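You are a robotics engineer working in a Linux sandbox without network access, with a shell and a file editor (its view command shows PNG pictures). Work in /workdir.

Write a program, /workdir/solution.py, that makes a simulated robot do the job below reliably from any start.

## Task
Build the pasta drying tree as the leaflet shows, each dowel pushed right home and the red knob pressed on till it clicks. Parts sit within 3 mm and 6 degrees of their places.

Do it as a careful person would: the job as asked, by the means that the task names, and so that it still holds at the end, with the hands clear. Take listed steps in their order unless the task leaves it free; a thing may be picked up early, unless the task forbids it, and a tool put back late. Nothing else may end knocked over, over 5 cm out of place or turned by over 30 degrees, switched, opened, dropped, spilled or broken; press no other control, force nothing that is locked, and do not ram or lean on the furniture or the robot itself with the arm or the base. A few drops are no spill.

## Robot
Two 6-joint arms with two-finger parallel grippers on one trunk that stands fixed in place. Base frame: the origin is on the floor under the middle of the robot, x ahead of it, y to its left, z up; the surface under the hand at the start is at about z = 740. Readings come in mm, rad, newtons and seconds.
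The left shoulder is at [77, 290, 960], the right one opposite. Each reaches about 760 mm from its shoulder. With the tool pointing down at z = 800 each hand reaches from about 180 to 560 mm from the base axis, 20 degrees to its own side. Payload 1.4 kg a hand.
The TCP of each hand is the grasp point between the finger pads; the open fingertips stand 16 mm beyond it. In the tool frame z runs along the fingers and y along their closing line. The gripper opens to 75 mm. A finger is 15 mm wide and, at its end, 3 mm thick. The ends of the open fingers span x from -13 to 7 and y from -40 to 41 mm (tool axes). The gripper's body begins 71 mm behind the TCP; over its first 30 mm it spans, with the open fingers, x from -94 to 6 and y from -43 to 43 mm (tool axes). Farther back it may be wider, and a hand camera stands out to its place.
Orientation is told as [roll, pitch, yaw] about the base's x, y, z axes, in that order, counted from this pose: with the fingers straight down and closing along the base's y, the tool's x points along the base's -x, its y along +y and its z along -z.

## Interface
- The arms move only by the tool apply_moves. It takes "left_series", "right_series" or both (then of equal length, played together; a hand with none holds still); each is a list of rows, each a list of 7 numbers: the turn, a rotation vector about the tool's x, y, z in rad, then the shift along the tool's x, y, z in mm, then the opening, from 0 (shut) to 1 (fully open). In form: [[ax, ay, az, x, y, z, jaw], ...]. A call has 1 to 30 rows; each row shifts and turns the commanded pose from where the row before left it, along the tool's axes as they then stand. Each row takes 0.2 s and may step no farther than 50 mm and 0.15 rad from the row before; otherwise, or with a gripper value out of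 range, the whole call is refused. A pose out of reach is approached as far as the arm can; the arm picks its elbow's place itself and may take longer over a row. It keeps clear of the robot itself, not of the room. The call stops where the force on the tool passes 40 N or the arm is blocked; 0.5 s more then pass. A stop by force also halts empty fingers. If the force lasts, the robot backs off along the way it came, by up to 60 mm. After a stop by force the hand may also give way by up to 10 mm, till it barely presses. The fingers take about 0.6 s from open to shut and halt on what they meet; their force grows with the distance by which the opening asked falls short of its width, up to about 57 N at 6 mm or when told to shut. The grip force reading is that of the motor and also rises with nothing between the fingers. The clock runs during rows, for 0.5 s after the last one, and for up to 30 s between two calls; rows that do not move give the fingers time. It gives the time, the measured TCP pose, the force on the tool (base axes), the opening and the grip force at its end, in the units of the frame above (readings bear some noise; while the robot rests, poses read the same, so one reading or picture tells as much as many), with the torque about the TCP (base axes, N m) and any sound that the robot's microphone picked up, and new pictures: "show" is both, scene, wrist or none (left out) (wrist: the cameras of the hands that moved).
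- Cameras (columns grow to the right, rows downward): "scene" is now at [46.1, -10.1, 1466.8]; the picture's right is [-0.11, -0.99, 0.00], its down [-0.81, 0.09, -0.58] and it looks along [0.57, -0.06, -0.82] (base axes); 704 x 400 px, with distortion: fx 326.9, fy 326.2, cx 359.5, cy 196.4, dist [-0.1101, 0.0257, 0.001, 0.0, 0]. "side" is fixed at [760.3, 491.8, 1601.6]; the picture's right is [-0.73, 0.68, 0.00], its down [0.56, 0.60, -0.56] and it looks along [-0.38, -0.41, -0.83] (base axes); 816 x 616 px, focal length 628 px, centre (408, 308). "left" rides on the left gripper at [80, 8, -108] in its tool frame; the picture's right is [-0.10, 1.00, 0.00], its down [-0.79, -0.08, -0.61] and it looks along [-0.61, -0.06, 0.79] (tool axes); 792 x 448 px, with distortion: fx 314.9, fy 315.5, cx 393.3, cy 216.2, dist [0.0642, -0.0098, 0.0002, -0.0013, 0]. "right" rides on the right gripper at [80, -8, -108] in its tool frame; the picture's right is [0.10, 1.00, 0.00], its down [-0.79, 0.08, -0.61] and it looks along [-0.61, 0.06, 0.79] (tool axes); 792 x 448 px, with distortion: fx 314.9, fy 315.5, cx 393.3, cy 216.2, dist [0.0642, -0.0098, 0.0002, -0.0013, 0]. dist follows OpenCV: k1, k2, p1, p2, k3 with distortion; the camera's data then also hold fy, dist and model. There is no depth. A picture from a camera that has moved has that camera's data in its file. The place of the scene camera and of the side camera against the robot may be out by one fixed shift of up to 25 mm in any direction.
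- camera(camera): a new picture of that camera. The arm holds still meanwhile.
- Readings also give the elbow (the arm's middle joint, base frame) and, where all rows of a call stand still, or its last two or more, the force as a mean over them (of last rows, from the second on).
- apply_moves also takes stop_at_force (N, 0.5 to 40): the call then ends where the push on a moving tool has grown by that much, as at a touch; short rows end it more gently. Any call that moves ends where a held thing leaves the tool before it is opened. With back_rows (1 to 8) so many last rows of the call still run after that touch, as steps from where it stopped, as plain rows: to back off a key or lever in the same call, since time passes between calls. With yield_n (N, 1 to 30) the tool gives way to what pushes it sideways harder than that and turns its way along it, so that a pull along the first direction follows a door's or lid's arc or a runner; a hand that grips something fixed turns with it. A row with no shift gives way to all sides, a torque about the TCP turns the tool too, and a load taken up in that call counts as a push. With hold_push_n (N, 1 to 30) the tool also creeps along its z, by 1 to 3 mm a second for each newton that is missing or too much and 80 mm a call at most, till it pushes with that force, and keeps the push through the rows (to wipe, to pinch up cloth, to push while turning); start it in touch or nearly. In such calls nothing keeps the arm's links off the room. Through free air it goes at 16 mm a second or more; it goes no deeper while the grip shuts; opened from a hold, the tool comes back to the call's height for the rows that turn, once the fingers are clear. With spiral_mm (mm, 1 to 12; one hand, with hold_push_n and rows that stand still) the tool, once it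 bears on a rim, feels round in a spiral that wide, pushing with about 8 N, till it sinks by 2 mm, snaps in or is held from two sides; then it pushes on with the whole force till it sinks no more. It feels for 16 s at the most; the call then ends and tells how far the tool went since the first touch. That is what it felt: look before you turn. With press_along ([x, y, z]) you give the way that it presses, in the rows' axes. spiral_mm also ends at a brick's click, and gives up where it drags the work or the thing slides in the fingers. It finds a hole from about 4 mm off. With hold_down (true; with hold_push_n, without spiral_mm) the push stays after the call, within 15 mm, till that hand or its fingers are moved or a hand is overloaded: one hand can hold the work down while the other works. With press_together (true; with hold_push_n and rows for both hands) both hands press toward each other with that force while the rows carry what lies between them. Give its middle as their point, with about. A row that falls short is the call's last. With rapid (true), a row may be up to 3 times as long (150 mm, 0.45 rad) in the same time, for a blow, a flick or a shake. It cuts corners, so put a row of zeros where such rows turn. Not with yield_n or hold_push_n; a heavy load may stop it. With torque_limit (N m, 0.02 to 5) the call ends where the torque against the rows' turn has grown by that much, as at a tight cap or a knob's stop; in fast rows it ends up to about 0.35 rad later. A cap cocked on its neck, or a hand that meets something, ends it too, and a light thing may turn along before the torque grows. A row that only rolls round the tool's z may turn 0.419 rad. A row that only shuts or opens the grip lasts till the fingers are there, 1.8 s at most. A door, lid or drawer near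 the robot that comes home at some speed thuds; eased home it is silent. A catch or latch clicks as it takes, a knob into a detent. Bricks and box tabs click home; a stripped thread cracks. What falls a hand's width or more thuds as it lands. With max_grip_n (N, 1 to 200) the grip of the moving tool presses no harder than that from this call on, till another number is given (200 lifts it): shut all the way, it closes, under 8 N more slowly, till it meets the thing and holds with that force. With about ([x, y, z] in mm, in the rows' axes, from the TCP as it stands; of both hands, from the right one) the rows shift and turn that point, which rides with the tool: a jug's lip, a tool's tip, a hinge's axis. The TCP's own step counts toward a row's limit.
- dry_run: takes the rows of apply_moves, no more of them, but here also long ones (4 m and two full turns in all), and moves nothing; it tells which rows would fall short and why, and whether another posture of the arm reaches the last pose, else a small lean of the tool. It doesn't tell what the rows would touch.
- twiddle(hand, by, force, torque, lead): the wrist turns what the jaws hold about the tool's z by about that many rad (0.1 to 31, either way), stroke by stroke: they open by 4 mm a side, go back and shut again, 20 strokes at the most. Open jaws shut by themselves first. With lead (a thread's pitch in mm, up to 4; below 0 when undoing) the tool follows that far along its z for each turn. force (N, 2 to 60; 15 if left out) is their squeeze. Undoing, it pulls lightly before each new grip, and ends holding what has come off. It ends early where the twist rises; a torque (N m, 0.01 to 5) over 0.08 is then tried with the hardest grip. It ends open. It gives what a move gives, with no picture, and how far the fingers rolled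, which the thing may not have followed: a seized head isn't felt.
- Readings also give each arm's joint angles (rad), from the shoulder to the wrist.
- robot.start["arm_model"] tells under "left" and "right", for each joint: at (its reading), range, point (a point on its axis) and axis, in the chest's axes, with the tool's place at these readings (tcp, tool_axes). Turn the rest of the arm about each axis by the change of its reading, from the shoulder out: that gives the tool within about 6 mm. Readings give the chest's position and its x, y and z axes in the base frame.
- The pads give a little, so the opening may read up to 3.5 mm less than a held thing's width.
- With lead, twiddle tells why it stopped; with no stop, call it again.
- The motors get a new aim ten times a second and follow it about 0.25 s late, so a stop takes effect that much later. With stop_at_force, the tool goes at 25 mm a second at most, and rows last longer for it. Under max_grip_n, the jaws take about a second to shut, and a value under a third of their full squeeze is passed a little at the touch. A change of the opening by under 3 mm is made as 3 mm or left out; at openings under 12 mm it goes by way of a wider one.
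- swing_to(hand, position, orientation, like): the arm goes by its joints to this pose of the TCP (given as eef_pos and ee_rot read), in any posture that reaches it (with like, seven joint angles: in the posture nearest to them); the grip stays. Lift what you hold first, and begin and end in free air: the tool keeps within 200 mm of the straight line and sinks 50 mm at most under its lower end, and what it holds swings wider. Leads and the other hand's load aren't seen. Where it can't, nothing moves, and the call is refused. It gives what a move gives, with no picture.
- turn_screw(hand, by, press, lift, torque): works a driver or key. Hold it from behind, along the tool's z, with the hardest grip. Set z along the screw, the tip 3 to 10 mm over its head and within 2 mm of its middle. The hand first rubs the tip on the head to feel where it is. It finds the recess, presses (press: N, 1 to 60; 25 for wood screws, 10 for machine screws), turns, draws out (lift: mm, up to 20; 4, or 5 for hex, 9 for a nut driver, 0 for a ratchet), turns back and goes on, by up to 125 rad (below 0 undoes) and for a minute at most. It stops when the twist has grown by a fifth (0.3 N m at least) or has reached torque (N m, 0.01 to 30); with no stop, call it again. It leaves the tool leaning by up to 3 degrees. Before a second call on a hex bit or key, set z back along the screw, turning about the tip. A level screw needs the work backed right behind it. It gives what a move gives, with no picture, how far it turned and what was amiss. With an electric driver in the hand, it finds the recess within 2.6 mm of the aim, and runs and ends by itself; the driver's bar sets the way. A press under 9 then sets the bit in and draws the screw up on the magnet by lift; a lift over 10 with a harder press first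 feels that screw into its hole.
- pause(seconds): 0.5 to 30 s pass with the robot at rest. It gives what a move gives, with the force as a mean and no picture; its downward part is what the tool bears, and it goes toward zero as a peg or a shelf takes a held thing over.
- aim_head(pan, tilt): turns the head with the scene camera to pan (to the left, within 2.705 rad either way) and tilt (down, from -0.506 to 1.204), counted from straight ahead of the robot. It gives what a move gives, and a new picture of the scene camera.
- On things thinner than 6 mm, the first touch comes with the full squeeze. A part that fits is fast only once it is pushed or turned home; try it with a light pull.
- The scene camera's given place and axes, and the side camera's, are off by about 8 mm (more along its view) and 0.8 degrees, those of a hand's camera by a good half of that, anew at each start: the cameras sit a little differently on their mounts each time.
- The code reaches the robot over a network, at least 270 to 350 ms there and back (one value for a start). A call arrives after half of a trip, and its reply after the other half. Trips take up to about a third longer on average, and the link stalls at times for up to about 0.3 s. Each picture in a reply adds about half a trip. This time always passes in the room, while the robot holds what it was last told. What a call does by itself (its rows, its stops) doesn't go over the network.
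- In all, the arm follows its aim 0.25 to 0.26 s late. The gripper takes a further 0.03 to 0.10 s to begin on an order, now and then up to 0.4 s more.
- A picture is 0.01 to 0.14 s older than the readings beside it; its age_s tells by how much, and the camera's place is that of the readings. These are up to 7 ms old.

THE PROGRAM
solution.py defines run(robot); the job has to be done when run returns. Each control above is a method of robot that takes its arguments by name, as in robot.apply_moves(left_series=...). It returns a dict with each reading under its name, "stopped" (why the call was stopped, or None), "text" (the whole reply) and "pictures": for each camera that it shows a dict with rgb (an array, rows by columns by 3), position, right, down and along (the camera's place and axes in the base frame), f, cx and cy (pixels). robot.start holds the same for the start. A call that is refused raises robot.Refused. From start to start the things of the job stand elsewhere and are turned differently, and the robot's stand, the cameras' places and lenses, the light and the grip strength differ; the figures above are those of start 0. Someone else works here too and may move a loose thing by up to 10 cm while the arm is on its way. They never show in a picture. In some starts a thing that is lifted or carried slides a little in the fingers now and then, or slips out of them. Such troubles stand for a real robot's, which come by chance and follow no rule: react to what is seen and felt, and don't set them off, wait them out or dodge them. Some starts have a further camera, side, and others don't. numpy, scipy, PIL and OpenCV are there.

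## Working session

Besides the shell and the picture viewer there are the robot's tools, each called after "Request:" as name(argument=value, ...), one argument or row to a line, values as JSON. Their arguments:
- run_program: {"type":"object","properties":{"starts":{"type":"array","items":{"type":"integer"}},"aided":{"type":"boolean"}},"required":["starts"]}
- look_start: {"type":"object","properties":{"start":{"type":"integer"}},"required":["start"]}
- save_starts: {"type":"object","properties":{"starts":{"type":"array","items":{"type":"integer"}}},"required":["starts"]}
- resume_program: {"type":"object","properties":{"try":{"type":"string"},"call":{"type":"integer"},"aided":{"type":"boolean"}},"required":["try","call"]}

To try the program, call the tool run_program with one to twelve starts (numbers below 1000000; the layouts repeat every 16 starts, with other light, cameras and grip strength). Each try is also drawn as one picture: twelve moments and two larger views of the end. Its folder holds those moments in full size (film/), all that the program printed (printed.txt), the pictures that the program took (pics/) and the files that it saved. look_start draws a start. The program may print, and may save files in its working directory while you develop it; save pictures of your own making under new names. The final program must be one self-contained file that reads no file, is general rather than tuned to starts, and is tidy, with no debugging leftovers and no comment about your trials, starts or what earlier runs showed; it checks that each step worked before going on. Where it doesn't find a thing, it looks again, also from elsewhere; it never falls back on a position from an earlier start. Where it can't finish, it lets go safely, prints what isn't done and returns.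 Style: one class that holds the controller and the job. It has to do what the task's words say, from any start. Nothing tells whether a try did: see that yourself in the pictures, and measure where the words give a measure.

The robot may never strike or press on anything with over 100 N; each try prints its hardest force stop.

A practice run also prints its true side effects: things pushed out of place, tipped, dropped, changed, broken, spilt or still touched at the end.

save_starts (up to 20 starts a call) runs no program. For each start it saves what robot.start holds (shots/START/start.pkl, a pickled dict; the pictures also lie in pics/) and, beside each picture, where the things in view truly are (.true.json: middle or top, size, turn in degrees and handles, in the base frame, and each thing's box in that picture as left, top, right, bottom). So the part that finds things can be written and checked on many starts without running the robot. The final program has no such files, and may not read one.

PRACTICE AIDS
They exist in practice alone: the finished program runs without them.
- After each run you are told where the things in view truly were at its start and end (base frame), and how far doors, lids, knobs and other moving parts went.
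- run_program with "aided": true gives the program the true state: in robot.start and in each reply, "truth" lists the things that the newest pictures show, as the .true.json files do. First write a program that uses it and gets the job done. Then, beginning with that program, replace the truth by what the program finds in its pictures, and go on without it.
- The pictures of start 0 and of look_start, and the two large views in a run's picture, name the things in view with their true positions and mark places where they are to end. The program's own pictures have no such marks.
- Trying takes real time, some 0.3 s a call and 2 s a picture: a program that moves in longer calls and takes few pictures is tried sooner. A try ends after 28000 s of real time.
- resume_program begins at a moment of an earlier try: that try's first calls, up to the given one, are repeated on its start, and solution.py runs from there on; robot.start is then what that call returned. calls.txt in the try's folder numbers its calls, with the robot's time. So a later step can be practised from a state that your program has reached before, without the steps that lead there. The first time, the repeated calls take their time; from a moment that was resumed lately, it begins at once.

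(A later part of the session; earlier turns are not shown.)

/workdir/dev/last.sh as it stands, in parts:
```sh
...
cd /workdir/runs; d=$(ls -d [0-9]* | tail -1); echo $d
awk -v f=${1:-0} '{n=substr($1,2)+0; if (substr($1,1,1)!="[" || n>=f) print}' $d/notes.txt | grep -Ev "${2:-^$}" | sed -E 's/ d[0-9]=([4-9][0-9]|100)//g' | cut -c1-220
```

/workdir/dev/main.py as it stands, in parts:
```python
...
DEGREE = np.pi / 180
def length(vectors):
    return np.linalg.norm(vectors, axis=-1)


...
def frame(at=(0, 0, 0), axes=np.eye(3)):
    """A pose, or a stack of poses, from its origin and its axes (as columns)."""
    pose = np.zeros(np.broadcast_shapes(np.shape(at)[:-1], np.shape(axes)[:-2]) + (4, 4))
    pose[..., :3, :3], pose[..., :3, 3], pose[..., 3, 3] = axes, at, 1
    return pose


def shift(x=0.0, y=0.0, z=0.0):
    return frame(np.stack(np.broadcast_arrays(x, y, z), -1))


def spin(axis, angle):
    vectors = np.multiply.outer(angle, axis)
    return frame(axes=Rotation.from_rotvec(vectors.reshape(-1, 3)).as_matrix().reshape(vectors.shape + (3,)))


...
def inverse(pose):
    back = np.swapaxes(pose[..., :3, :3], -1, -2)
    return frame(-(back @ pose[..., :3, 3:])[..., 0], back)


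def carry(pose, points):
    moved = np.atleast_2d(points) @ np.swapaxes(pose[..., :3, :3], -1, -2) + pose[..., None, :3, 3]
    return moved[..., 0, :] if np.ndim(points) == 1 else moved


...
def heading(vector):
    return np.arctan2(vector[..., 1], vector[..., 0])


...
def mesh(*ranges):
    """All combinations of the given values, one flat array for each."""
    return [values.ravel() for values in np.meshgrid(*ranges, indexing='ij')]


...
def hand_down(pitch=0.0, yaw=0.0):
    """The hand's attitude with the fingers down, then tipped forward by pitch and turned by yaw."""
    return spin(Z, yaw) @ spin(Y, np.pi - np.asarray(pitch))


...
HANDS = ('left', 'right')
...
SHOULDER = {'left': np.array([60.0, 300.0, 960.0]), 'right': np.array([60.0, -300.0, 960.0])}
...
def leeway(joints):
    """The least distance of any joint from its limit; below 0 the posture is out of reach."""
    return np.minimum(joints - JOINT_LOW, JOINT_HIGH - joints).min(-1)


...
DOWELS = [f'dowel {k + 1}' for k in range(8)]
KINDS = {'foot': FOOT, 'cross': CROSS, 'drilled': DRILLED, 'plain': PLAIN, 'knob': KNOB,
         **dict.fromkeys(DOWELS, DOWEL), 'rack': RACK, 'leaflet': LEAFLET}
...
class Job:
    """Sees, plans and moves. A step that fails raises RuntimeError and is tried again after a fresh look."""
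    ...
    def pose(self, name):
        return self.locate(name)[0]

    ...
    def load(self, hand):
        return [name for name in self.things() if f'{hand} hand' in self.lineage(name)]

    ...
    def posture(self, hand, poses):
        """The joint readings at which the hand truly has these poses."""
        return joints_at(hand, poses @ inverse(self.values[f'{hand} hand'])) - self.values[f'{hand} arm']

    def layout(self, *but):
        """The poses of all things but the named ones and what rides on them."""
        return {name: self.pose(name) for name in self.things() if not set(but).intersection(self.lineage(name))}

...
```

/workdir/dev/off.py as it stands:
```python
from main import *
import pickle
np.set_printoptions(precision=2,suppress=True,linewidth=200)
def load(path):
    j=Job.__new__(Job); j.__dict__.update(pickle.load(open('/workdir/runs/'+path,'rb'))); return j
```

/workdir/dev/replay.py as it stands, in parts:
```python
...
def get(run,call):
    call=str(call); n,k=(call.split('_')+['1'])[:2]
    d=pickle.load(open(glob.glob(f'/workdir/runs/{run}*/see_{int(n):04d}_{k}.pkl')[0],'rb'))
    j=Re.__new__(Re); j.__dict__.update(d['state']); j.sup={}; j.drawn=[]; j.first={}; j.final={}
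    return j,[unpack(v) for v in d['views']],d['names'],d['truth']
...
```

```bash
sort -k2 -n /tmp/mon.txt | tail -2; cd /workdir/runs; for s in 0 2; do echo "== $s"; grep -E "DONE|FAIL|TEXT" 032_start$s/notes.txt | cut -c1-200; done; du -sh 032_*
```

```text
== 0
[10 16s] DONE finding the parts True 34s real 9s cpu 306MB
[33 68s] DONE the foot bar True 54s real 13s cpu 306MB
[99 176s] DONE the cross bar True 150s real 26s cpu 306MB
[138 242s] DONE the plain post True 99s real 34s cpu 306MB
[191 329s] DONE the drilled post True 160s real 46s cpu 306MB
[263 444s] DONE dowel 1 True 253s real 57s cpu 306MB
[312 526s] DONE dowel 2 True 202s real 66s cpu 306MB
[365 613s] DONE dowel 3 True 231s real 78s cpu 306MB
[440 729s] DONE dowel 4 True 364s real 98s cpu 306MB
[500 826s] DONE dowel 5 True 302s real 110s cpu 306MB
[554 919s] DONE dowel 6 True 289s real 122s cpu 306MB
[623 1026s] DONE dowel 7 True 359s real 138s cpu 306MB
[689 1131s] DONE dowel 8 True 301s real 150s cpu 306MB
[734 1204s] TEXT ['heard: snap']
[751 1224s] DONE the knob True 189s real 166s cpu 306MB
[754 1238s] DONE clearing the hands True 9s real 166s cpu 306MB
== 2
[10 17s] DONE finding the parts True 33s real 9s cpu 313MB
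[38 75s] FAIL the foot bar RuntimeError('the foot bar is not where it was') confirm:1255 < take_hold:1309 < take_hold:1810 < pick_up:1331 < fetch:1428 < lay_foot:1633
[64 133s] DONE the foot bar True 123s real 19s cpu 313MB
[136 240s] DONE the cross bar True 180s real 34s cpu 313MB
[179 318s] DONE the plain post True 100s real 44s cpu 313MB
[223 387s] DONE the drilled post True 121s real 53s cpu 313MB
[295 497s] DONE dowel 1 True 273s real 65s cpu 313MB
[364 606s] DONE dowel 2 True 310s real 77s cpu 313MB
[411 688s] DONE dowel 3 True 208s real 84s cpu 313MB
[469 784s] DONE dowel 4 True 306s real 98s cpu 313MB
[520 874s] DONE dowel 5 True 267s real 107s cpu 313MB
[589 986s] DONE dowel 6 True 374s real 127s cpu 313MB
[644 1080s] DONE dowel 7 True 316s real 141s cpu 313MB
[717 1195s] DONE dowel 8 True 328s real 155s cpu 346MB
[757 1262s] TEXT ['heard: snap']
[774 1283s] DONE the knob True 180s real 170s cpu 346MB
[776 1296s] DONE clearing the hands True 7s real 170s cpu 346MB
309M	032_start0
109M	032_start1
286M	032_start2
130M	032_start3
130M	032_start5
100M	032_start9sort: cannot read: /tmp/mon.txt: No such file or directory
```

View /workdir/runs/032_start0/film.png

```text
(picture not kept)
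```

```bash
cd /workdir/dev; cat > fin.py <<'EOF'
"""fin.py RUNDIR...: true state at the last look"""
import sys,glob,pickle,numpy as np
for r in sys.argv[1:]:
  for d in sorted(glob.glob(f'/workdir/runs/{r}*')):
    T={}
    fs=sorted(glob.glob(d+'/see_*.pkl'))
    t=pickle.load(open(fs[-1],'rb'))['truth']
    print(d)
    post=[x for x in t if x['name']=='drilled post'][0]
    for x in t: print('  ',x['name'],x['centre'],'r %.1f'%np.linalg.norm((np.array(x['centre'])-post['centre'])[:2]),'tilt',x.get('tilt'),{k:v for k,v in x.items() if k not in('name','centre','tilt','box','size','boxes')})
EOF
python3 fin.py 032_start0 | cut -c1-220; grep -E "true|lean" ../runs/032_start0/notes.txt | tail -32 | cut -c1-150
```

```text
/workdir/runs/032_start0
   pegged foot bar [401.0, -44.0, 768.0] r 0.0 tilt 0 {'yaw': 62.0, 'foot_top_z': [740.0, 796.0]}
   cross bar [401.0, -44.0, 755.0] r 0.0 tilt 0 {'yaw': -117.0, 'foot_top_z': [740.0, 770.0]}
   plain post [401.0, -44.0, 830.0] r 0.0 tilt 0 {'yaw': 62.0, 'foot_top_z': [770.0, 891.0]}
   drilled post [401.0, -44.0, 953.0] r 0.0 tilt 0 {'yaw': -120.0, 'foot_top_z': [865.0, 1042.0]}
   dowel [327.0, -3.0, 907.0] r 84.6 tilt 23 {'yaw': -29.0, 'foot_top_z': [898.0, 916.0]}
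   dowel [319.0, -64.0, 922.0] r 84.4 tilt 23 {'yaw': 14.0, 'foot_top_z': [913.0, 931.0]}
   dowel [358.0, -116.0, 937.0] r 83.9 tilt 23 {'yaw': 59.0, 'foot_top_z': [928.0, 946.0]}
   dowel [424.0, -125.0, 952.0] r 84.2 tilt 13 {'yaw': 106.0, 'foot_top_z': [945.0, 960.0]}
   dowel [476.0, -84.0, 967.0] r 85.0 tilt 23 {'yaw': 152.0, 'foot_top_z': [958.0, 976.0]}
   dowel [483.0, -19.0, 982.0] r 85.7 tilt 23 {'yaw': -163.0, 'foot_top_z': [973.0, 991.0]}
   dowel [442.0, 30.0, 998.0] r 84.6 tilt 16 {'yaw': -119.0, 'foot_top_z': [991.0, 1005.0]}
   dowel [378.0, 37.0, 1013.0] r 84.2 tilt 9 {'yaw': -74.0, 'foot_top_z': [1006.0, 1020.0]}
   top knob [401.0, -44.0, 1049.0] r 0.0 tilt 0 {'yaw': -79.0, 'foot_top_z': [1030.0, 1067.0]}
   dowel rest [414.0, 288.0, 751.0] r 332.3 tilt 0 {'yaw': -74.0, 'foot_top_z': [740.0, 763.0]}
[618 1019s] lean right 19 felt -18 err 0.25 left 19 felt -20 err 0.24
[665 1098s] true r 108.0 tilt 9 post [401.0, -43.0, 954.0] 0
[666 1103s] lean right 13 felt -13 err 0.16 left 13 felt -15 err 0.19
[668 1103s] true r 101.7 tilt 9 post [401.0, -45.0, 954.0] 0
[669 1106s] lean right 13 felt -14 err 0.17 left 13 felt -16 err 0.21
[671 1106s] true r 95.6 tilt 9 post [402.0, -45.0, 954.0] 1
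[672 1109s] lean right 13 felt -14 err 0.17 left 13 felt -16 err 0.20
[674 1109s] true r 90.2 tilt 10 post [402.0, -45.0, 954.0] 1
[675 1112s] lean right 13 felt -14 err 0.17 left 13 felt -16 err 0.20
[677 1112s] true r 88.3 tilt 10 post [402.0, -45.0, 954.0] 1
[678 1115s] lean right 15 felt -14 err 0.19 left 15 felt -15 err 0.22
[680 1115s] true r 83.9 tilt 9 post [402.0, -45.0, 954.0] 1
[681 1119s] lean right 19 felt -18 err 0.25 left 19 felt -19 err 0.26
[718 1183s] true [  0.   0. 100.] z[1035.0, 1073.0] yaw41.0 tilt0
[721 1186s] true [ 1.  1. 96.] z[1031.0, 1069.0] yaw41.0 tilt1
[722 1190s] lean right 2 felt -4 err 0.02
[724 1190s] true [ 1.  1. 96.] z[1031.0, 1069.0] yaw40.0 tilt1
[725 1193s] lean right 5 felt -3 err 0.04
[727 1193s] true [ 0.  0. 97.] z[1031.0, 1068.0] yaw41.0 tilt1
[728 1197s] lean right 8 felt -6 err 0.07
[730 1197s] true [ 0.  0. 97.] z[1031.0, 1068.0] yaw40.0 tilt1
[731 1200s] lean right 11 felt -12 err 0.11
[733 1200s] true [ 1.  0. 96.] z[1031.0, 1068.0] yaw40.0 tilt1
[734 1204s] lean right 14 felt -13 err 0.13
[736 1204s] true [ 0.  0. 96.] z[1030.0, 1067.0] yaw40.0 tilt0
[737 1207s] lean right 17 felt -16 err 0.16
[739 1207s] true [ 1.  0. 96.] z[1030.0, 1067.0] yaw40.0 tilt0
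[740 1210s] lean right 20 felt -21 err 0.19
[742 1210s] true [ 1.  0. 96.] z[1030.0, 1067.0] yaw40.0 tilt0
[743 1214s] lean right 23 felt -21 err 0.22
[745 1214s] true [ 0.  0. 96.] z[1030.0, 1067.0] yaw40.0 tilt0
[746 1217s] lean right 27 felt -26 err 0.27
```

```bash
cd /workdir/runs; for s in 1 3 5; do echo "== $s"; n=$(grep -n FAIL 032_start$s/notes.txt | head -1 | cut -d: -f1); sed -n "$((n-14)),$((n+16))p" 032_start$s/notes.txt | sed -E 's/ d[0-9]=([4-9][0-9]|100)//g' | cut -c1-190; done
```

```text
== 1
[170 296s] miss drilled [ 1.3 -0.3  0.7] [ 0.  -0.2  0.1]
[170 296s] miss drilled [ 1.3 -0.3 28.7] [ 0.  -0.2  0.1]
[173 299s] see lr cross=89 drilled=65 foot=100 knob=100 plain=79  0.6s
[173 299s] miss drilled [ 0.2  0.1 19. ] [-0.1  0.2 -0.3]
[173 299s] true [ -1.   1. 141.] z[883.0, 1061.0] yaw0.0 tilt0
[176 303s] see lr cross=96 drilled=60 foot=90 knob=100 plain=68  0.5s
[176 303s] miss drilled [ 0.4 -0.1  4.3] [ 0.4  0.1 -0.5]
[176 303s] true [  0.   1. 127.] z[869.0, 1046.0] yaw0.0 tilt0
[179 306s] see lr cross=89 drilled=60 foot=100 knob=100 plain=54  0.6s
[179 306s] miss drilled [-0.2  0.5  0.4] [-0.1  0.1 -0.6]
[179 306s] true [ -1.   0. 123.] z[865.0, 1042.0] yaw0.0 tilt1
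[180 310s] lean right 8 felt -6 err 0.04
[185 316s] see lr cross=88 d1=36 drilled=55 foot=100 knob=100 plain=24 MISSED plain 0.9s
[185 316s] see lr cross=83 d1=38 drilled=55 foot=100 knob=100 plain=23 MISSED plain 0.9s
[185 316s] FAIL the drilled post RuntimeError('the plain post is not where it was') confirm:1255 < mount:1528 < add_part:1646
[185 316s] CHECKPOINT failed
[189 334s] see s cross=97 drilled=80 foot=77 knob=90 plain=78  0.5s
[190 334s] see s cross=97 drilled=79 foot=74 knob=84 plain=78  0.5s
[190 334s] FAIL the drilled post RuntimeError('the foot bar is not where it was') inspect:1226 < make_sure:1235 < add_part:1638
[190 334s] CHECKPOINT failed
[191 338s] see s knob=87  0.3s
[191 338s] see s foot=77  0.2s
[192 338s] see s cross=96 drilled=82 foot=77 knob=85 plain=78  0.5s
[192 338s] FAIL the drilled post RuntimeError('the foot bar is not where it was') inspect:1226 < make_sure:1235 < add_part:1638
[192 338s] CHECKPOINT failed
[193 342s] see s knob=92  0.3s
[193 342s] see s foot=77  0.1s
[194 342s] see s cross=97 drilled=81 foot=83 knob=87 plain=78  0.5s
[194 342s] FAIL the drilled post RuntimeError('the foot bar is not where it was') inspect:1226 < make_sure:1235 < add_part:1638
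[194 342s] CHECKPOINT failed
[195 346s] see s knob=90  0.3s
== 3
[228 398s] miss dowel 1 [-0.5  1.  -0.6] [-0.1  0.1 -0.2]
[231 402s] see lr cross=100 drilled=82 foot=93 knob=90 plain=92  0.6s
[231 402s] miss dowel 1 [-0.8  0.4 -1.1] [-0.   0.1 -0.2]
[231 402s] miss dowel 1 [ 0.4  0.4 34.9] [-0.   0.1 -0.2]
[234 405s] see lr cross=100 d1=32 drilled=81 foot=100 knob=95 plain=94  0.6s
[234 405s] miss dowel 1 [ 0.8 -0.  24.7] [ 0.  -0.   0.1]
[234 405s] true r 110.1 tilt 31 post [428.0, -62.0, 954.0] 0
[235 409s] lean right 6 felt -3 err 0.06 left 6 felt -1 err 0.02
[237 409s] see lr cross=100 drilled=75 foot=100 knob=100 plain=97  0.6s
[237 409s] miss dowel 1 [18.1 -7.1 -6.9] [-3.6 -3.  -0.4]
[237 409s] true r 78.7 tilt 31 post [425.0, -59.0, 954.0] 1
[238 413s] lean right 10 felt -3 err 0.09 left 10 felt -3 err 0.06
[243 419s] see lr cross=0 d1=2 drilled=72 foot=77 knob=93 plain=95 MISSED d1 cross 1.1s
[243 419s] see lr cross=1 d1=12 drilled=75 foot=77 knob=95 plain=95 MISSED d1 cross 1.0s
[243 419s] FAIL dowel 1 RuntimeError('the dowel is not where it was') confirm:1255 < mount:1528 < add_dowel:1592
[243 419s] CHECKPOINT failed
[247 427s] see r d1=31 drilled=93 plain=100  0.3s
[250 442s] see s cross=87 d1=21 drilled=69 foot=73 knob=73 plain=73 MISSED d1 0.8s
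[250 442s] FAIL dowel 1 RuntimeError('the foot bar is not where it was') inspect:1226 < make_sure:1235 < add_dowel:1581
[250 442s] CHECKPOINT failed
[251 445s] see s knob=73  0.3s
[251 445s] see s foot=74  0.1s
[251 445s] FAIL dowel 1 RuntimeError('the foot bar is not where it was') inspect:1226 < make_sure:1235 < add_dowel:1581
[251 445s] CHECKPOINT failed
[252 448s] see s knob=80  0.2s
[252 448s] see s foot=61  0.1s
[252 448s] FAIL dowel 1 RuntimeError('the foot bar is not where it was') inspect:1226 < make_sure:1235 < add_dowel:1581
[252 448s] CHECKPOINT failed
[253 450s] see s knob=76  0.3s
[253 450s] see s foot=65  0.1s
[253 450s] FAIL dowel 1 RuntimeError('the foot bar is not where it was') inspect:1226 < make_sure:1235 < add_dowel:1581
== 5
[75 139s] DONE the foot bar True 157s real 30s cpu 306MB
[75 139s] STEP the cross bar
[75 139s] CHECKPOINT the cross bar
[76 139s] see s cross=89 foot=88  0.4s
[79 149s] see r cross=98  0.1s
[79 149s] GRIP cross right p10 [  0. -45.  23.] cost 1.8
[81 152s] see r cross=99  0.1s
[83 154s] see r cross=100  0.1s
[88 162s] gap 49.7
[91 165s] see r cross=95  0.1s
[96 179s] see lr cross=93 drilled=86 foot=50 knob=98 plain=81  0.6s
[96 179s] miss cross [ 3.9  3.8 74.8] [ 0.7  0.1 -0.1]
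[99 183s] see lr cross=93 d7=28 drilled=88 foot=27 knob=98 plain=81 MISSED foot d7 0.9s
[99 183s] see lr cross=93 d7=26 drilled=88 foot=28 knob=98 plain=81 MISSED foot d7 0.9s
[99 183s] FAIL the cross bar RuntimeError('the foot bar is not where it was') confirm:1255 < line_up:1456 < enter:1475 < mount:1524 < add_part:1646
[99 183s] CHECKPOINT failed
[100 187s] miss cross [ 1.5  0.6 48.8] [-0.6 -0.4  0. ]
[104 197s] see r cross=99  0.1s
[110 206s] see r cross=96  0.1s
[113 218s] see s cross=88 drilled=77 knob=83 plain=89  0.4s
[113 218s] see s foot=96  0.2s
[114 218s] see s cross=88 drilled=73 foot=98 knob=87 plain=89  0.5s
[117 227s] see r foot=93  0.4s
[120 235s] see r cross=100  0.2s
[120 235s] GRIP cross right p10 [  0. -45.  23.] cost 1.8
[122 238s] see r cross=95  0.3s
[124 240s] see r cross=100  0.2s
[127 245s] gap 49.7
[131 249s] see r cross=100  0.1s
[136 264s] see lr cross=90 drilled=85 foot=58 knob=91 plain=83  0.6s
[136 264s] miss cross [ 2.6  2.3 77.7] [ 0.4  0.3 -0.2]
```

```bash
cd /workdir/dev; python3 replay.py 032_start1 185 && cp /tmp/m.png /tmp/a.png; python3 replay.py 032_start5 99 && cp /tmp/m.png /tmp/b.png; python3 -c "
import cv2,numpy as np
cv2.imwrite('/tmp/m.png',np.vstack([cv2.imread('/tmp/a.png'),cv2.imread('/tmp/b.png')]))"
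```

```text
185 1.0s cross=88 d1=40 d2=55 d3=59 d5=67 d7=88 drilled=55 foot=100 knob=100 plain=17
99 1.0s cross=93 d2=85 d7=28 drilled=88 foot=28 knob=96 plain=81
```

View /tmp/m.png

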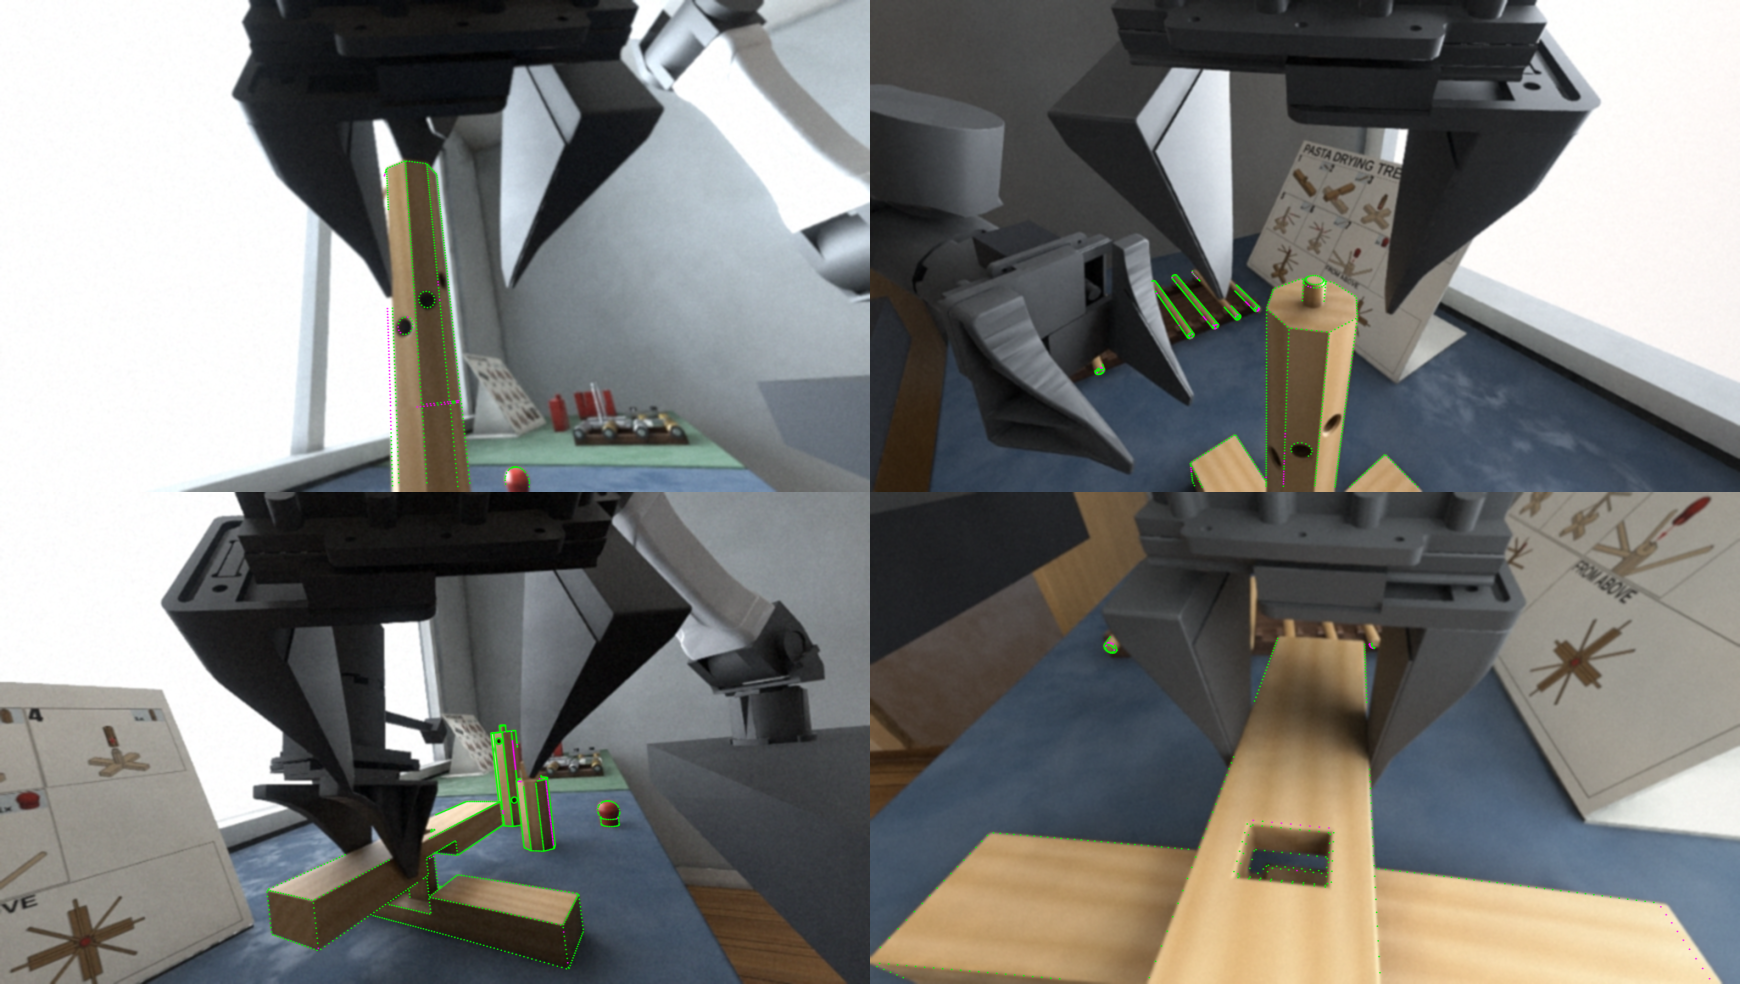

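```bash
cd /workdir/dev; python3 replay.py 032_start3 231 234 237; cat cal3.py zoom.py
```

```text
231 0.6s cross=100 d1=40 d2=84 d3=100 d4=75 d5=100 d7=100 d8=92 drilled=80 foot=93 knob=90 plain=91
234 0.7s cross=100 d1=33 d2=90 d3=100 d4=77 d5=95 d7=100 d8=96 drilled=82 foot=100 knob=95 plain=94
237 0.6s cross=100 d1=77 d2=100 d3=100 d4=72 drilled=75 foot=100 knob=100 plain=98
from replay import *
import main
body=shape([octagon(DRILLED_HEIGHT), lathe([(5, DRILLED_HEIGHT), (5, 176), (4, 177)], 24)],2.0)
marks=shape([],marks=[rim_of(m) for m in MOUTHS]); marks.solids=body.solids; marks.sunk=1.7+0*marks.sunk
for spec in sys.argv[1:]:
    run,call,cam=spec.split(',')
    j,views,names,truth=get(run,call); j.see(views,names); v=[v for v in views if v.camera==cam]
    P=j.pose('drilled'); j.uproot('drilled',None); j.put('drilled',None,P,spread(2,2)); j.put('holes','drilled',frame(),spread((0.01,0.01,2),0.01))
    B=j.blockers
    j.blockers=lambda c,e=None:{k:b for k,b in B(c).items() if k!='drilled'}
    S=[Box(view=v[0],name='drilled',model=body),Box(view=v[0],name='holes',model=marks)]
    j.fit(S); j.fit(S)
    eye=carry(inverse(j.pose('drilled')),j.pose(cam)[:3,3]); sl=j.slots['holes']
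    print(spec,'eye',eye.round(),'holes dz %.2f +- %.2f'%(j.values['holes'][2,3],np.sqrt(j.covariance[sl,sl][2,2])),'n',len(S[1].picks),'post moved',twist_of(inverse(P)@j.pose('drilled'))[:3].round(1),'z range',body.points[S[0].picks][:,2].min().round(),body.points[S[0].picks][:,2].max().round())
"""zoom.py RUN CALL CAM NAME x y z [half] ...: crops round a point of a thing, without and with the fit"""
from replay import *
run=sys.argv[1]; ims=[]
for spec in sys.argv[2:]:
    call,cam,name,x,y,z,half=spec.split(','); half=int(half)
    j,views,names,truth=get(run,call); j.see(views,names); v=[v for v in views if v.camera==cam][0]
    for n in j.first:
        if n not in j.final: j.final[n]=j.first[n]
    name=name.replace('_',' ')
    p=project(v,carry(inverse(j.pose(cam))@j.pose(name),np.array([float(x),float(y),float(z)]))); Zm=430//(2*half)+1
    x0,y0=int(p[0])-half,int(p[1])-half
    im=cv2.warpAffine(np.clip(v.image,0,255).astype(np.uint8),np.array([[Zm,0,Zm*(0.5-x0)-0.5],[0,Zm,Zm*(0.5-y0)-0.5]],float),(2*half*Zm,2*half*Zm),flags=cv2.INTER_CUBIC)
    im2=im.copy()
    for xs in j.final.values():
        for s in xs:
            if s.view is v:
                for q,hit in zip(s.pixels,s.hits): cv2.circle(im2,tuple(int(t) for t in np.round((q+0.5-(x0,y0))*Zm-0.5)),2,(0,255,0) if hit else (255,0,255),-1)
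    ims.append(np.vstack([cv2.resize(i[::-1,::-1],(430,430)) for i in (im,im2)]))
cv2.imwrite('/tmp/m.png',np.hstack(ims)[...,::-1])
```

View /tmp/m.png

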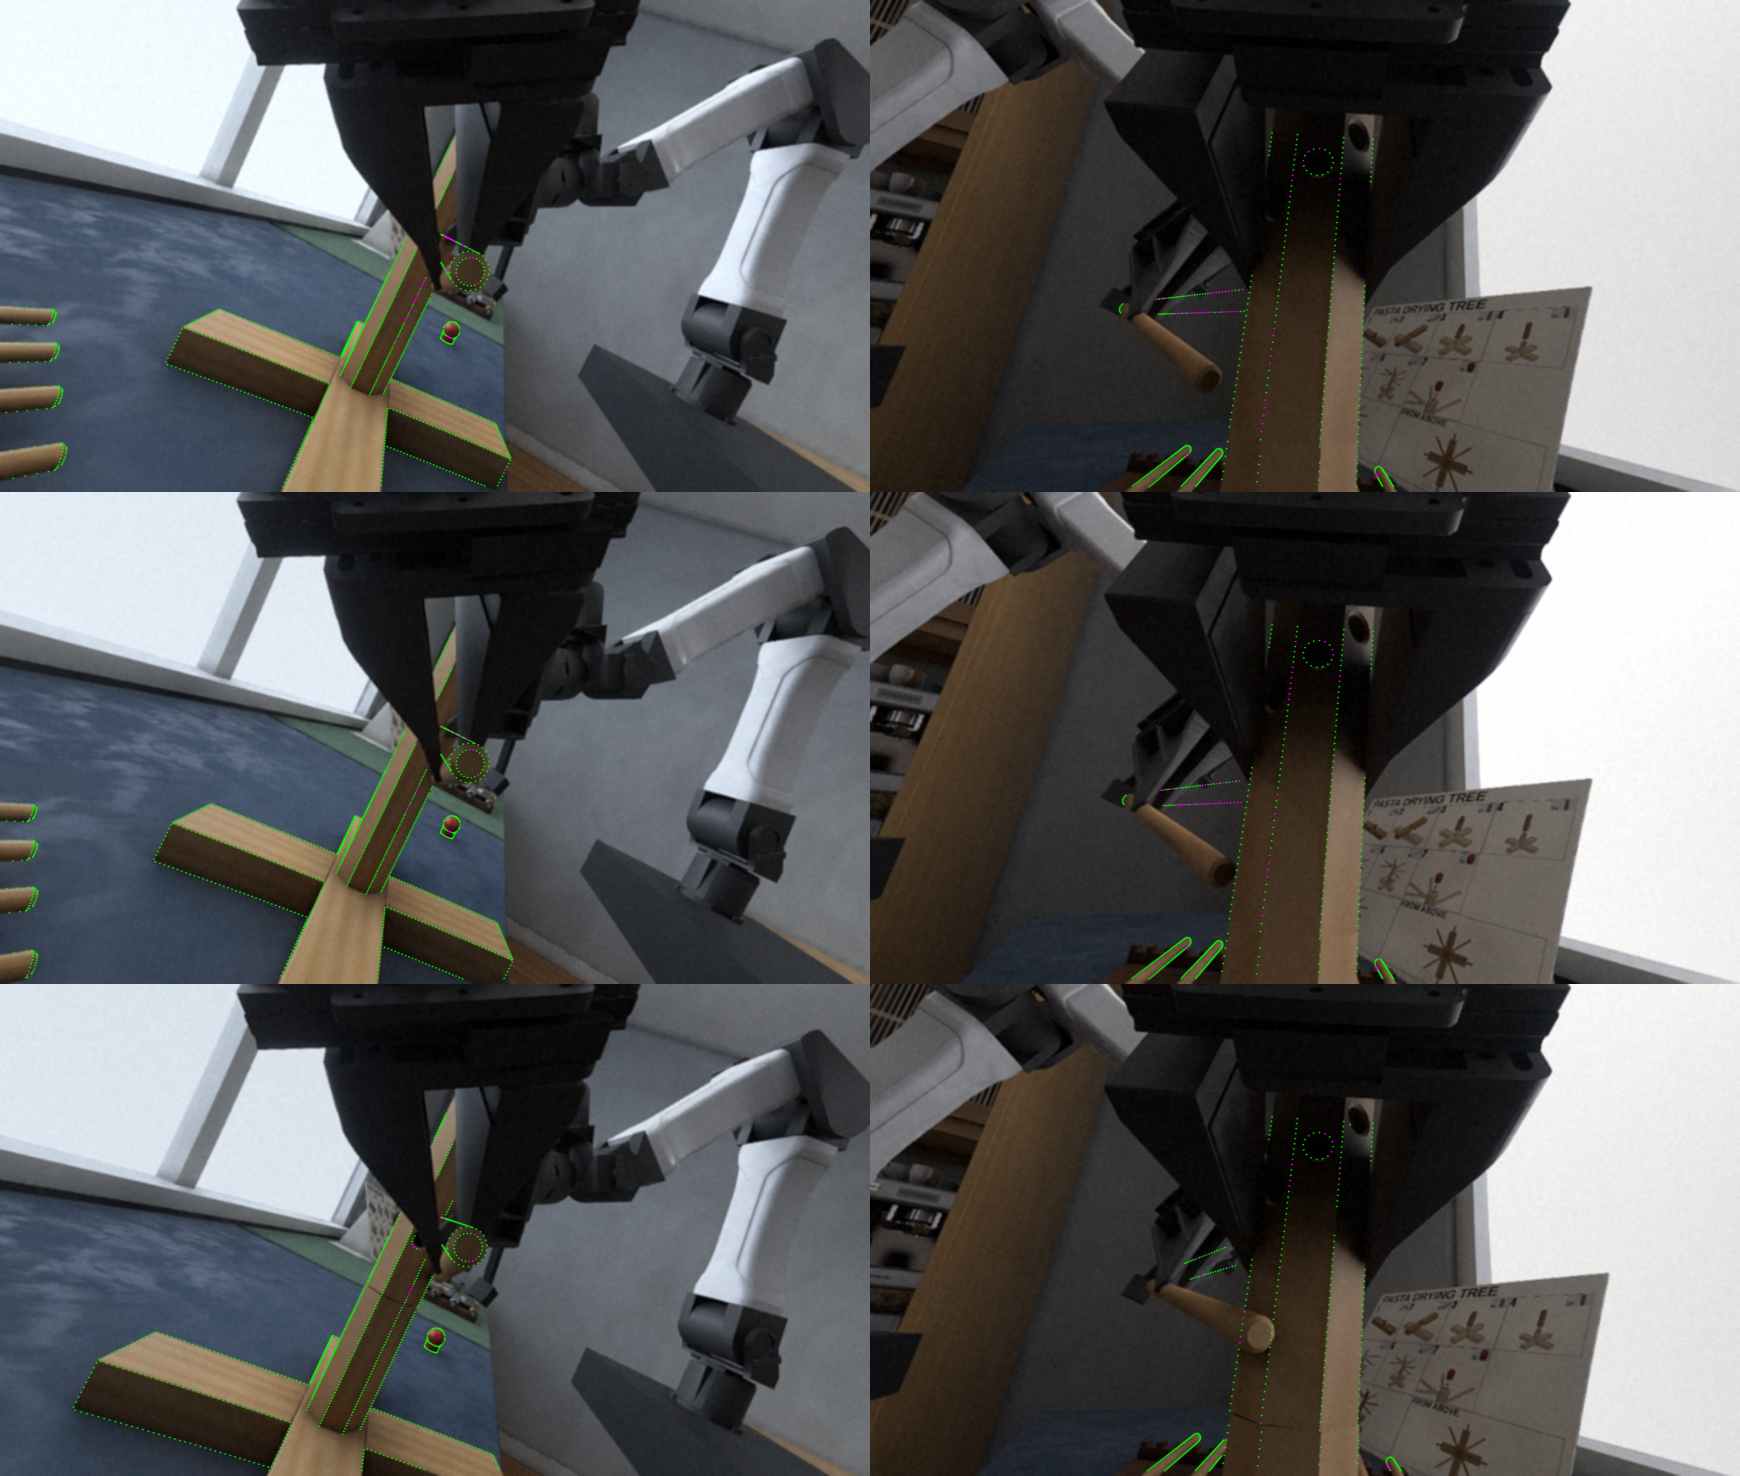

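```bash
cd /workdir/dev; cat > hist.py <<'EOF'
"""hist.py RUN NAME FROM TO: model against truth before each look"""
from replay import *
TRUE={'foot':'pegged foot bar','cross':'cross bar','plain':'plain post','drilled':'drilled post','knob':'top knob'}
run,name,a,b=sys.argv[1],sys.argv[2].replace('_',' '),int(sys.argv[3]),int(sys.argv[4])
for f in sorted(glob.glob(f'/workdir/runs/{run}*/see_*_1.pkl')):
    n=int(f.split('_')[-2])
    if a<=n<=b:
        d=pickle.load(open(f,'rb')); j=Job.__new__(Job); j.__dict__.update(d['state'])
        P=j.pose(name); c=carry(P,KINDS[name].middle)
        T=[t for t in d['truth'] if t['name']==TRUE.get(name,'dowel')]
        t=min(T,key=lambda t:length(t['centre']-c),default=None)
        ax=P[:3,2] if name in DOWELS else P[:3,0]
        print(n,''.join(v['camera'][0] for v in d['views']),j.parents[name],'model',c.round(),'yaw %.0f'%np.degrees(heading(ax)),'slope %.1f'%np.degrees(np.arcsin(ax[2])),'| true',t and (t['centre'],t['yaw'],t['tilt'],t['foot_top_z']),'gap',j.gap)
EOF
python3 hist.py 032_start3 dowel_1 195 243; grep -E "^\[(19|20|21|22)[0-9] " ../runs/032_start3/notes.txt | sed -E 's/ d[2-9]=([4-9][0-9]|100)//g' | cut -c1-150
```

```text
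198 r None model [393. 265. 761.] yaw 61 slope 0.0 | true ([398.0, 262.0, 761.0], -118.0, 0, [756.0, 766.0]) gap {'left': 75.0, 'right': 63.8}
201 r None model [393. 265. 761.] yaw 61 slope 0.0 | true ([398.0, 262.0, 761.0], -118.0, 0, [756.0, 766.0]) gap {'left': 75.0, 'right': 63.8}
203 r None model [393. 265. 761.] yaw 61 slope 0.0 | true ([398.0, 262.0, 761.0], -118.0, 0, [756.0, 766.0]) gap {'left': 75.0, 'right': 63.8}
209 r None model [393. 265. 761.] yaw 62 slope 0.0 | true ([398.0, 262.0, 761.0], -118.0, 0, [756.0, 766.0]) gap {'left': 75.0, 'right': 39.8}
211 l None model [393. 265. 761.] yaw -118 slope -0.0 | true ([398.0, 262.0, 761.0], -118.0, 0, [756.0, 766.0]) gap {'left': 34.5, 'right': 39.8}
213 l None model [393. 265. 761.] yaw -119 slope -0.0 | true ([398.0, 262.0, 761.0], -118.0, 0, [756.0, 766.0]) gap {'left': 34.5, 'right': 39.8}
218 l left hand model [393. 265. 799.] yaw -119 slope -0.0 | true ([398.0, 262.0, 799.0], -118.0, 0, [794.0, 803.0]) gap {'left': 8.8, 'right': 39.8}
222 lr left hand model [384.  85. 910.] yaw 105 slope 0.1 | true ([384.0, 80.0, 893.0], 99.0, 30, [866.0, 919.0]) gap {'left': 8.5, 'right': 39.8}
225 lr left hand model [389.  56. 910.] yaw 105 slope -0.2 | true ([387.0, 52.0, 893.0], 100.0, 31, [870.0, 916.0]) gap {'left': 8.5, 'right': 39.8}
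228 lr left hand model [390.  56. 911.] yaw 105 slope 0.1 | true ([387.0, 51.0, 893.0], 99.0, 31, [870.0, 917.0]) gap {'left': 8.5, 'right': 39.8}
231 lr left hand model [390.  56. 910.] yaw 105 slope 0.0 | true ([387.0, 51.0, 893.0], 100.0, 31, [870.0, 916.0]) gap {'left': 8.5, 'right': 39.8}
234 lr left hand model [392.  45. 911.] yaw 105 slope 0.1 | true ([389.0, 41.0, 893.0], 100.0, 31, [870.0, 916.0]) gap {'left': 8.5, 'right': 39.8}
237 lr left hand model [395.  17. 922.] yaw 103 slope -3.9 | true ([391.0, 12.0, 903.0], 96.0, 31, [882.0, 923.0]) gap {'left': 8.5, 'right': 39.8}
243 lr drilled model [382.  27. 926.] yaw 105 slope -2.0 | true ([389.0, -16.0, 775.0], 95.0, 45, [768.0, 782.0]) gap {'left': 33.5, 'right': 39.8}
[192 339s] gap 39.8
[193 339s] see r drilled=86  0.2s
[198 348s] see r drilled=85  0.1s
[198 348s] GRIP drilled right p68 [ 3.  3. 55.] cost 1.1
[201 354s] see r d1=98 drilled=76 plain=100  0.4s
[203 357s] see r d1=93 drilled=91 plain=100  0.4s
[208 365s] gap 39.8
[209 365s] see r d1=91 drilled=51 plain=100  0.4s
[209 365s] GRIP dowel 1 left p45@139 cost 4.5
[211 370s] see l d1=93  0.4s
[213 373s] see l d1=86 d4=30  0.3s
[216 378s] gap 8.8
[218 381s] see l d1=90  0.5s
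[222 390s] see lr cross=93 d1=31 drilled=78 foot=93 knob=96 plain=86  0.8s
[222 390s] miss dowel 1 [-3.4  3.5 63.8] [-0.9  2.2 -1.4]
[225 394s] see lr cross=100 d1=42 drilled=75 foot=100 knob=100 plain=87  0.6s
[225 394s] miss dowel 1 [-0.7  1.1  0.3] [ 0.1 -0.1 -0.3]
[228 398s] see lr cross=100 d1=31 drilled=73 foot=100 knob=93 plain=92  0.6s
[228 398s] miss dowel 1 [-0.5  1.  -0.6] [-0.1  0.1 -0.2]
```

```bash
cd /workdir/runs; n=$(grep -n "STEP the cross" 032_start9/notes.txt | head -1 | cut -d: -f1); sed -n "$n,\$p" 032_start9/notes.txt | sed -E 's/ d[0-9]=([4-9][0-9]|100)//g' | grep -E "FAIL|TEXT|lean|GRIP|see [lr]" | cut -c1-210 | head -60
```

```text
[109 236s] see l cross=100  0.2s
[111 240s] see l cross=70  0.2s
[115 247s] lean left 6 felt -7 err 0.09
[124 275s] see l cross=100  0.2s
[126 279s] see l cross=61  0.2s
[131 288s] lean left 6 felt -5 err 0.10
[140 315s] see l cross=100  0.2s
[142 319s] see l cross=55  0.2s
[145 325s] lean left 6 felt -6 err 0.10
[154 353s] see l cross=100  0.1s
[156 357s] see l cross=64  0.2s
[159 363s] lean left 6 felt -6 err 0.07
[168 390s] see l cross=100  0.2s
[170 394s] see l cross=53  0.1s
[174 402s] lean left 6 felt -6 err 0.10
[178 412s] FAIL the cross bar RuntimeError('there is no grip on the cross bar') fetch:1431 < mount:1515 < add_part:1646
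[184 429s] see r cross=90 foot=98  0.4s
[187 439s] see l cross=100  0.3s
[191 450s] see l cross=58  0.2s
[195 457s] lean left 6 felt -6 err 0.09
[196 460s] TEXT ['stops so far: 1, the hardest at 80 N', 'stopped in row 9 (left hand): the force on the tool passed its limit at 80 N (the readings are from after the stop); the commanded pose is now the measu
[196 460s] FAIL the cross bar RuntimeError('stopped in row 9 (left hand): the force on the tool passed its limit at 80 N (the readings are from after the stop); the commanded pose is now the measured one') send
[203 480s] see r cross=83 foot=98  0.4s
[206 489s] see l cross=97  0.3s
[210 500s] see l cross=46  0.2s
[215 509s] lean left 6 felt -6 err 0.08
[224 537s] see l cross=100  0.2s
[226 541s] see l cross=51  0.2s
[231 550s] lean left 6 felt -5 err 0.08
[240 577s] see l cross=100  0.2s
[242 581s] see l cross=54  0.2s
[246 589s] lean left 6 felt -6 err 0.07
[247 591s] TEXT ['stops so far: 2, the hardest at 80 N', 'stopped in row 9 (left hand): the force on the tool passed its limit at 77 N (the readings are from after the stop); the commanded pose is now the measu
[247 591s] FAIL the cross bar RuntimeError('stopped in row 9 (left hand): the force on the tool passed its limit at 77 N (the readings are from after the stop); the commanded pose is now the measured one') send
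[254 611s] see r cross=81 foot=99  0.4s
[257 621s] see l cross=100  0.2s
[261 632s] see l cross=60  0.2s
[265 639s] lean left 6 felt -6 err 0.09
[266 642s] TEXT ['stops so far: 3, the hardest at 80 N', 'stopped in row 9 (left hand): the force on the tool passed its limit at 65 N (the readings are from after the stop); the commanded pose is now the measu
[266 642s] FAIL the cross bar RuntimeError('stopped in row 9 (left hand): the force on the tool passed its limit at 65 N (the readings are from after the stop); the commanded pose is now the measured one') send
[273 661s] see r cross=92 foot=99  0.5s
[276 671s] see l cross=99  0.2s
[280 682s] see l cross=54  0.2s
[285 691s] lean left 6 felt -6 err 0.05
[294 719s] see l cross=100  0.2s
[296 723s] see l cross=51  0.2s
[301 732s] lean left 6 felt -5 err 0.07
[310 759s] see l cross=100  0.2s
[312 763s] see l cross=49  0.2s
[317 772s] lean left 6 felt -7 err 0.07
[318 774s] TEXT ['stops so far: 4, the hardest at 80 N', 'stopped in row 8 (left hand): the force on the tool passed its limit at 53 N (the readings are from after the stop); the commanded pose is now the measu
[318 774s] FAIL the cross bar RuntimeError('stopped in row 8 (left hand): the force on the tool passed its limit at 53 N (the readings are from after the stop); the commanded pose is now the measured one') send
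[325 794s] see r cross=93 foot=96  0.4s
[328 804s] see l cross=100  0.2s
[332 815s] see l cross=58  0.2s
[335 821s] lean left 6 felt -6 err 0.08
[344 849s] see l cross=100  0.2s
[346 854s] see l cross=57  0.2s
[348 858s] lean left 6 felt -6 err 0.06
[349 861s] TEXT ['stops so far: 5, the hardest at 80 N', 'stopped in row 8 (left hand): the force on the tool passed its limit at 52 N (the readings are from after the stop); the commanded pose is now the measu
```

View /workdir/runs/032_start9/film.png

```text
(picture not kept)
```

```bash
cd /workdir/dev; ls ../runs/032_start9/state*; cat > hook.py <<'EOF'
from off import *
import sys,time
j=load('032_start9/'+sys.argv[1]); name='cross'; pose=j.pose(name); print(pose[:3,3],j.values['left arm'],j.values['right arm'])
for hand in HANDS:
  sgn=np.sign(carry(inverse(pose),SHOULDER[hand]))
  for inset in (-4,0,5,10,20,30):
    for gap,side in ((75,1),(75,-1),(0,0)):
      best=None
      for out in (7,12,18):
        P=carry(pose,np.array([-sgn[0]*(25+out),sgn[1]*(140-inset),16]))
        yaws,pitches,rolls=mesh(np.arange(-70,71,7)*DEGREE,np.arange(30,81,5)*DEGREE,np.arange(-90,91,10)*DEGREE)
        poses=frame(P)@hand_down(pitches,heading(P-SHOULDER[hand])+yaws)@spin(Z,rolls)@shift(-2,-side*(gap/2+1),-13)
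        q=j.posture(hand,poses); lw=leeway(q); ok=lw>0
        if ok.any():
            room=j.room(hand,q[ok],gap,j.layout()); sc=np.minimum(room/50,lw[ok]); k=np.argmax(sc)
            if best is None or sc[k]>best[0]: best=(sc[k],out,room[k],lw[ok][k],np.degrees([yaws[ok][k],pitches[ok][k],rolls[ok][k]]),(sc>0.02).sum())
      if best and best[0]>0: print(hand,inset,gap,side,'out %d room %.1f leeway %.2f'%best[1:4],best[4],best[5])
EOF
python3 hook.py $(ls ../runs/032_start9/ | grep state | sed -n 3p)
```

```text
../runs/032_start9/state_0000.pkl
../runs/032_start9/state_0010.pkl
../runs/032_start9/state_0103.pkl
../runs/032_start9/state_0178.pkl
../runs/032_start9/state_0196.pkl
../runs/032_start9/state_0247.pkl
../runs/032_start9/state_0266.pkl
../runs/032_start9/state_0318.pkl
../runs/032_start9/state_0349.pkl
[725.75   9.04 739.79] [ 0.01  0.01 -0.01 -0.02 -0.02 -0.07] [-0.02  0.04 -0.05  0.03 -0.    0.01]
left -4 75 1 out 12 room 1.9 leeway 0.06 [ -7.  60. -30.] 30
left -4 75 -1 out 7 room 1.2 leeway 0.05 [-42.  75.  90.] 1
left -4 0 0 out 12 room 1.5 leeway 0.25 [  0.  55. -80.] 9
left 0 75 1 out 18 room 0.5 leeway 0.53 [  0.  80. -60.] 0
right -4 75 1 out 7 room 2.4 leeway 0.04 [ 42.  70. -90.] 3
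right -4 75 -1 out 18 room 6.8 leeway 0.19 [ 7. 65. 50.] 50
right -4 0 0 out 18 room 3.0 leeway 0.33 [ 0. 60. 80.] 12
right 0 75 -1 out 18 room 4.1 leeway 0.44 [ 7. 75. 60.] 24
right 0 0 0 out 18 room 0.1 leeway 0.22 [ 0. 55. 90.] 0
right 5 75 -1 out 18 room 1.2 leeway 0.24 [14. 70. 50.] 1
```

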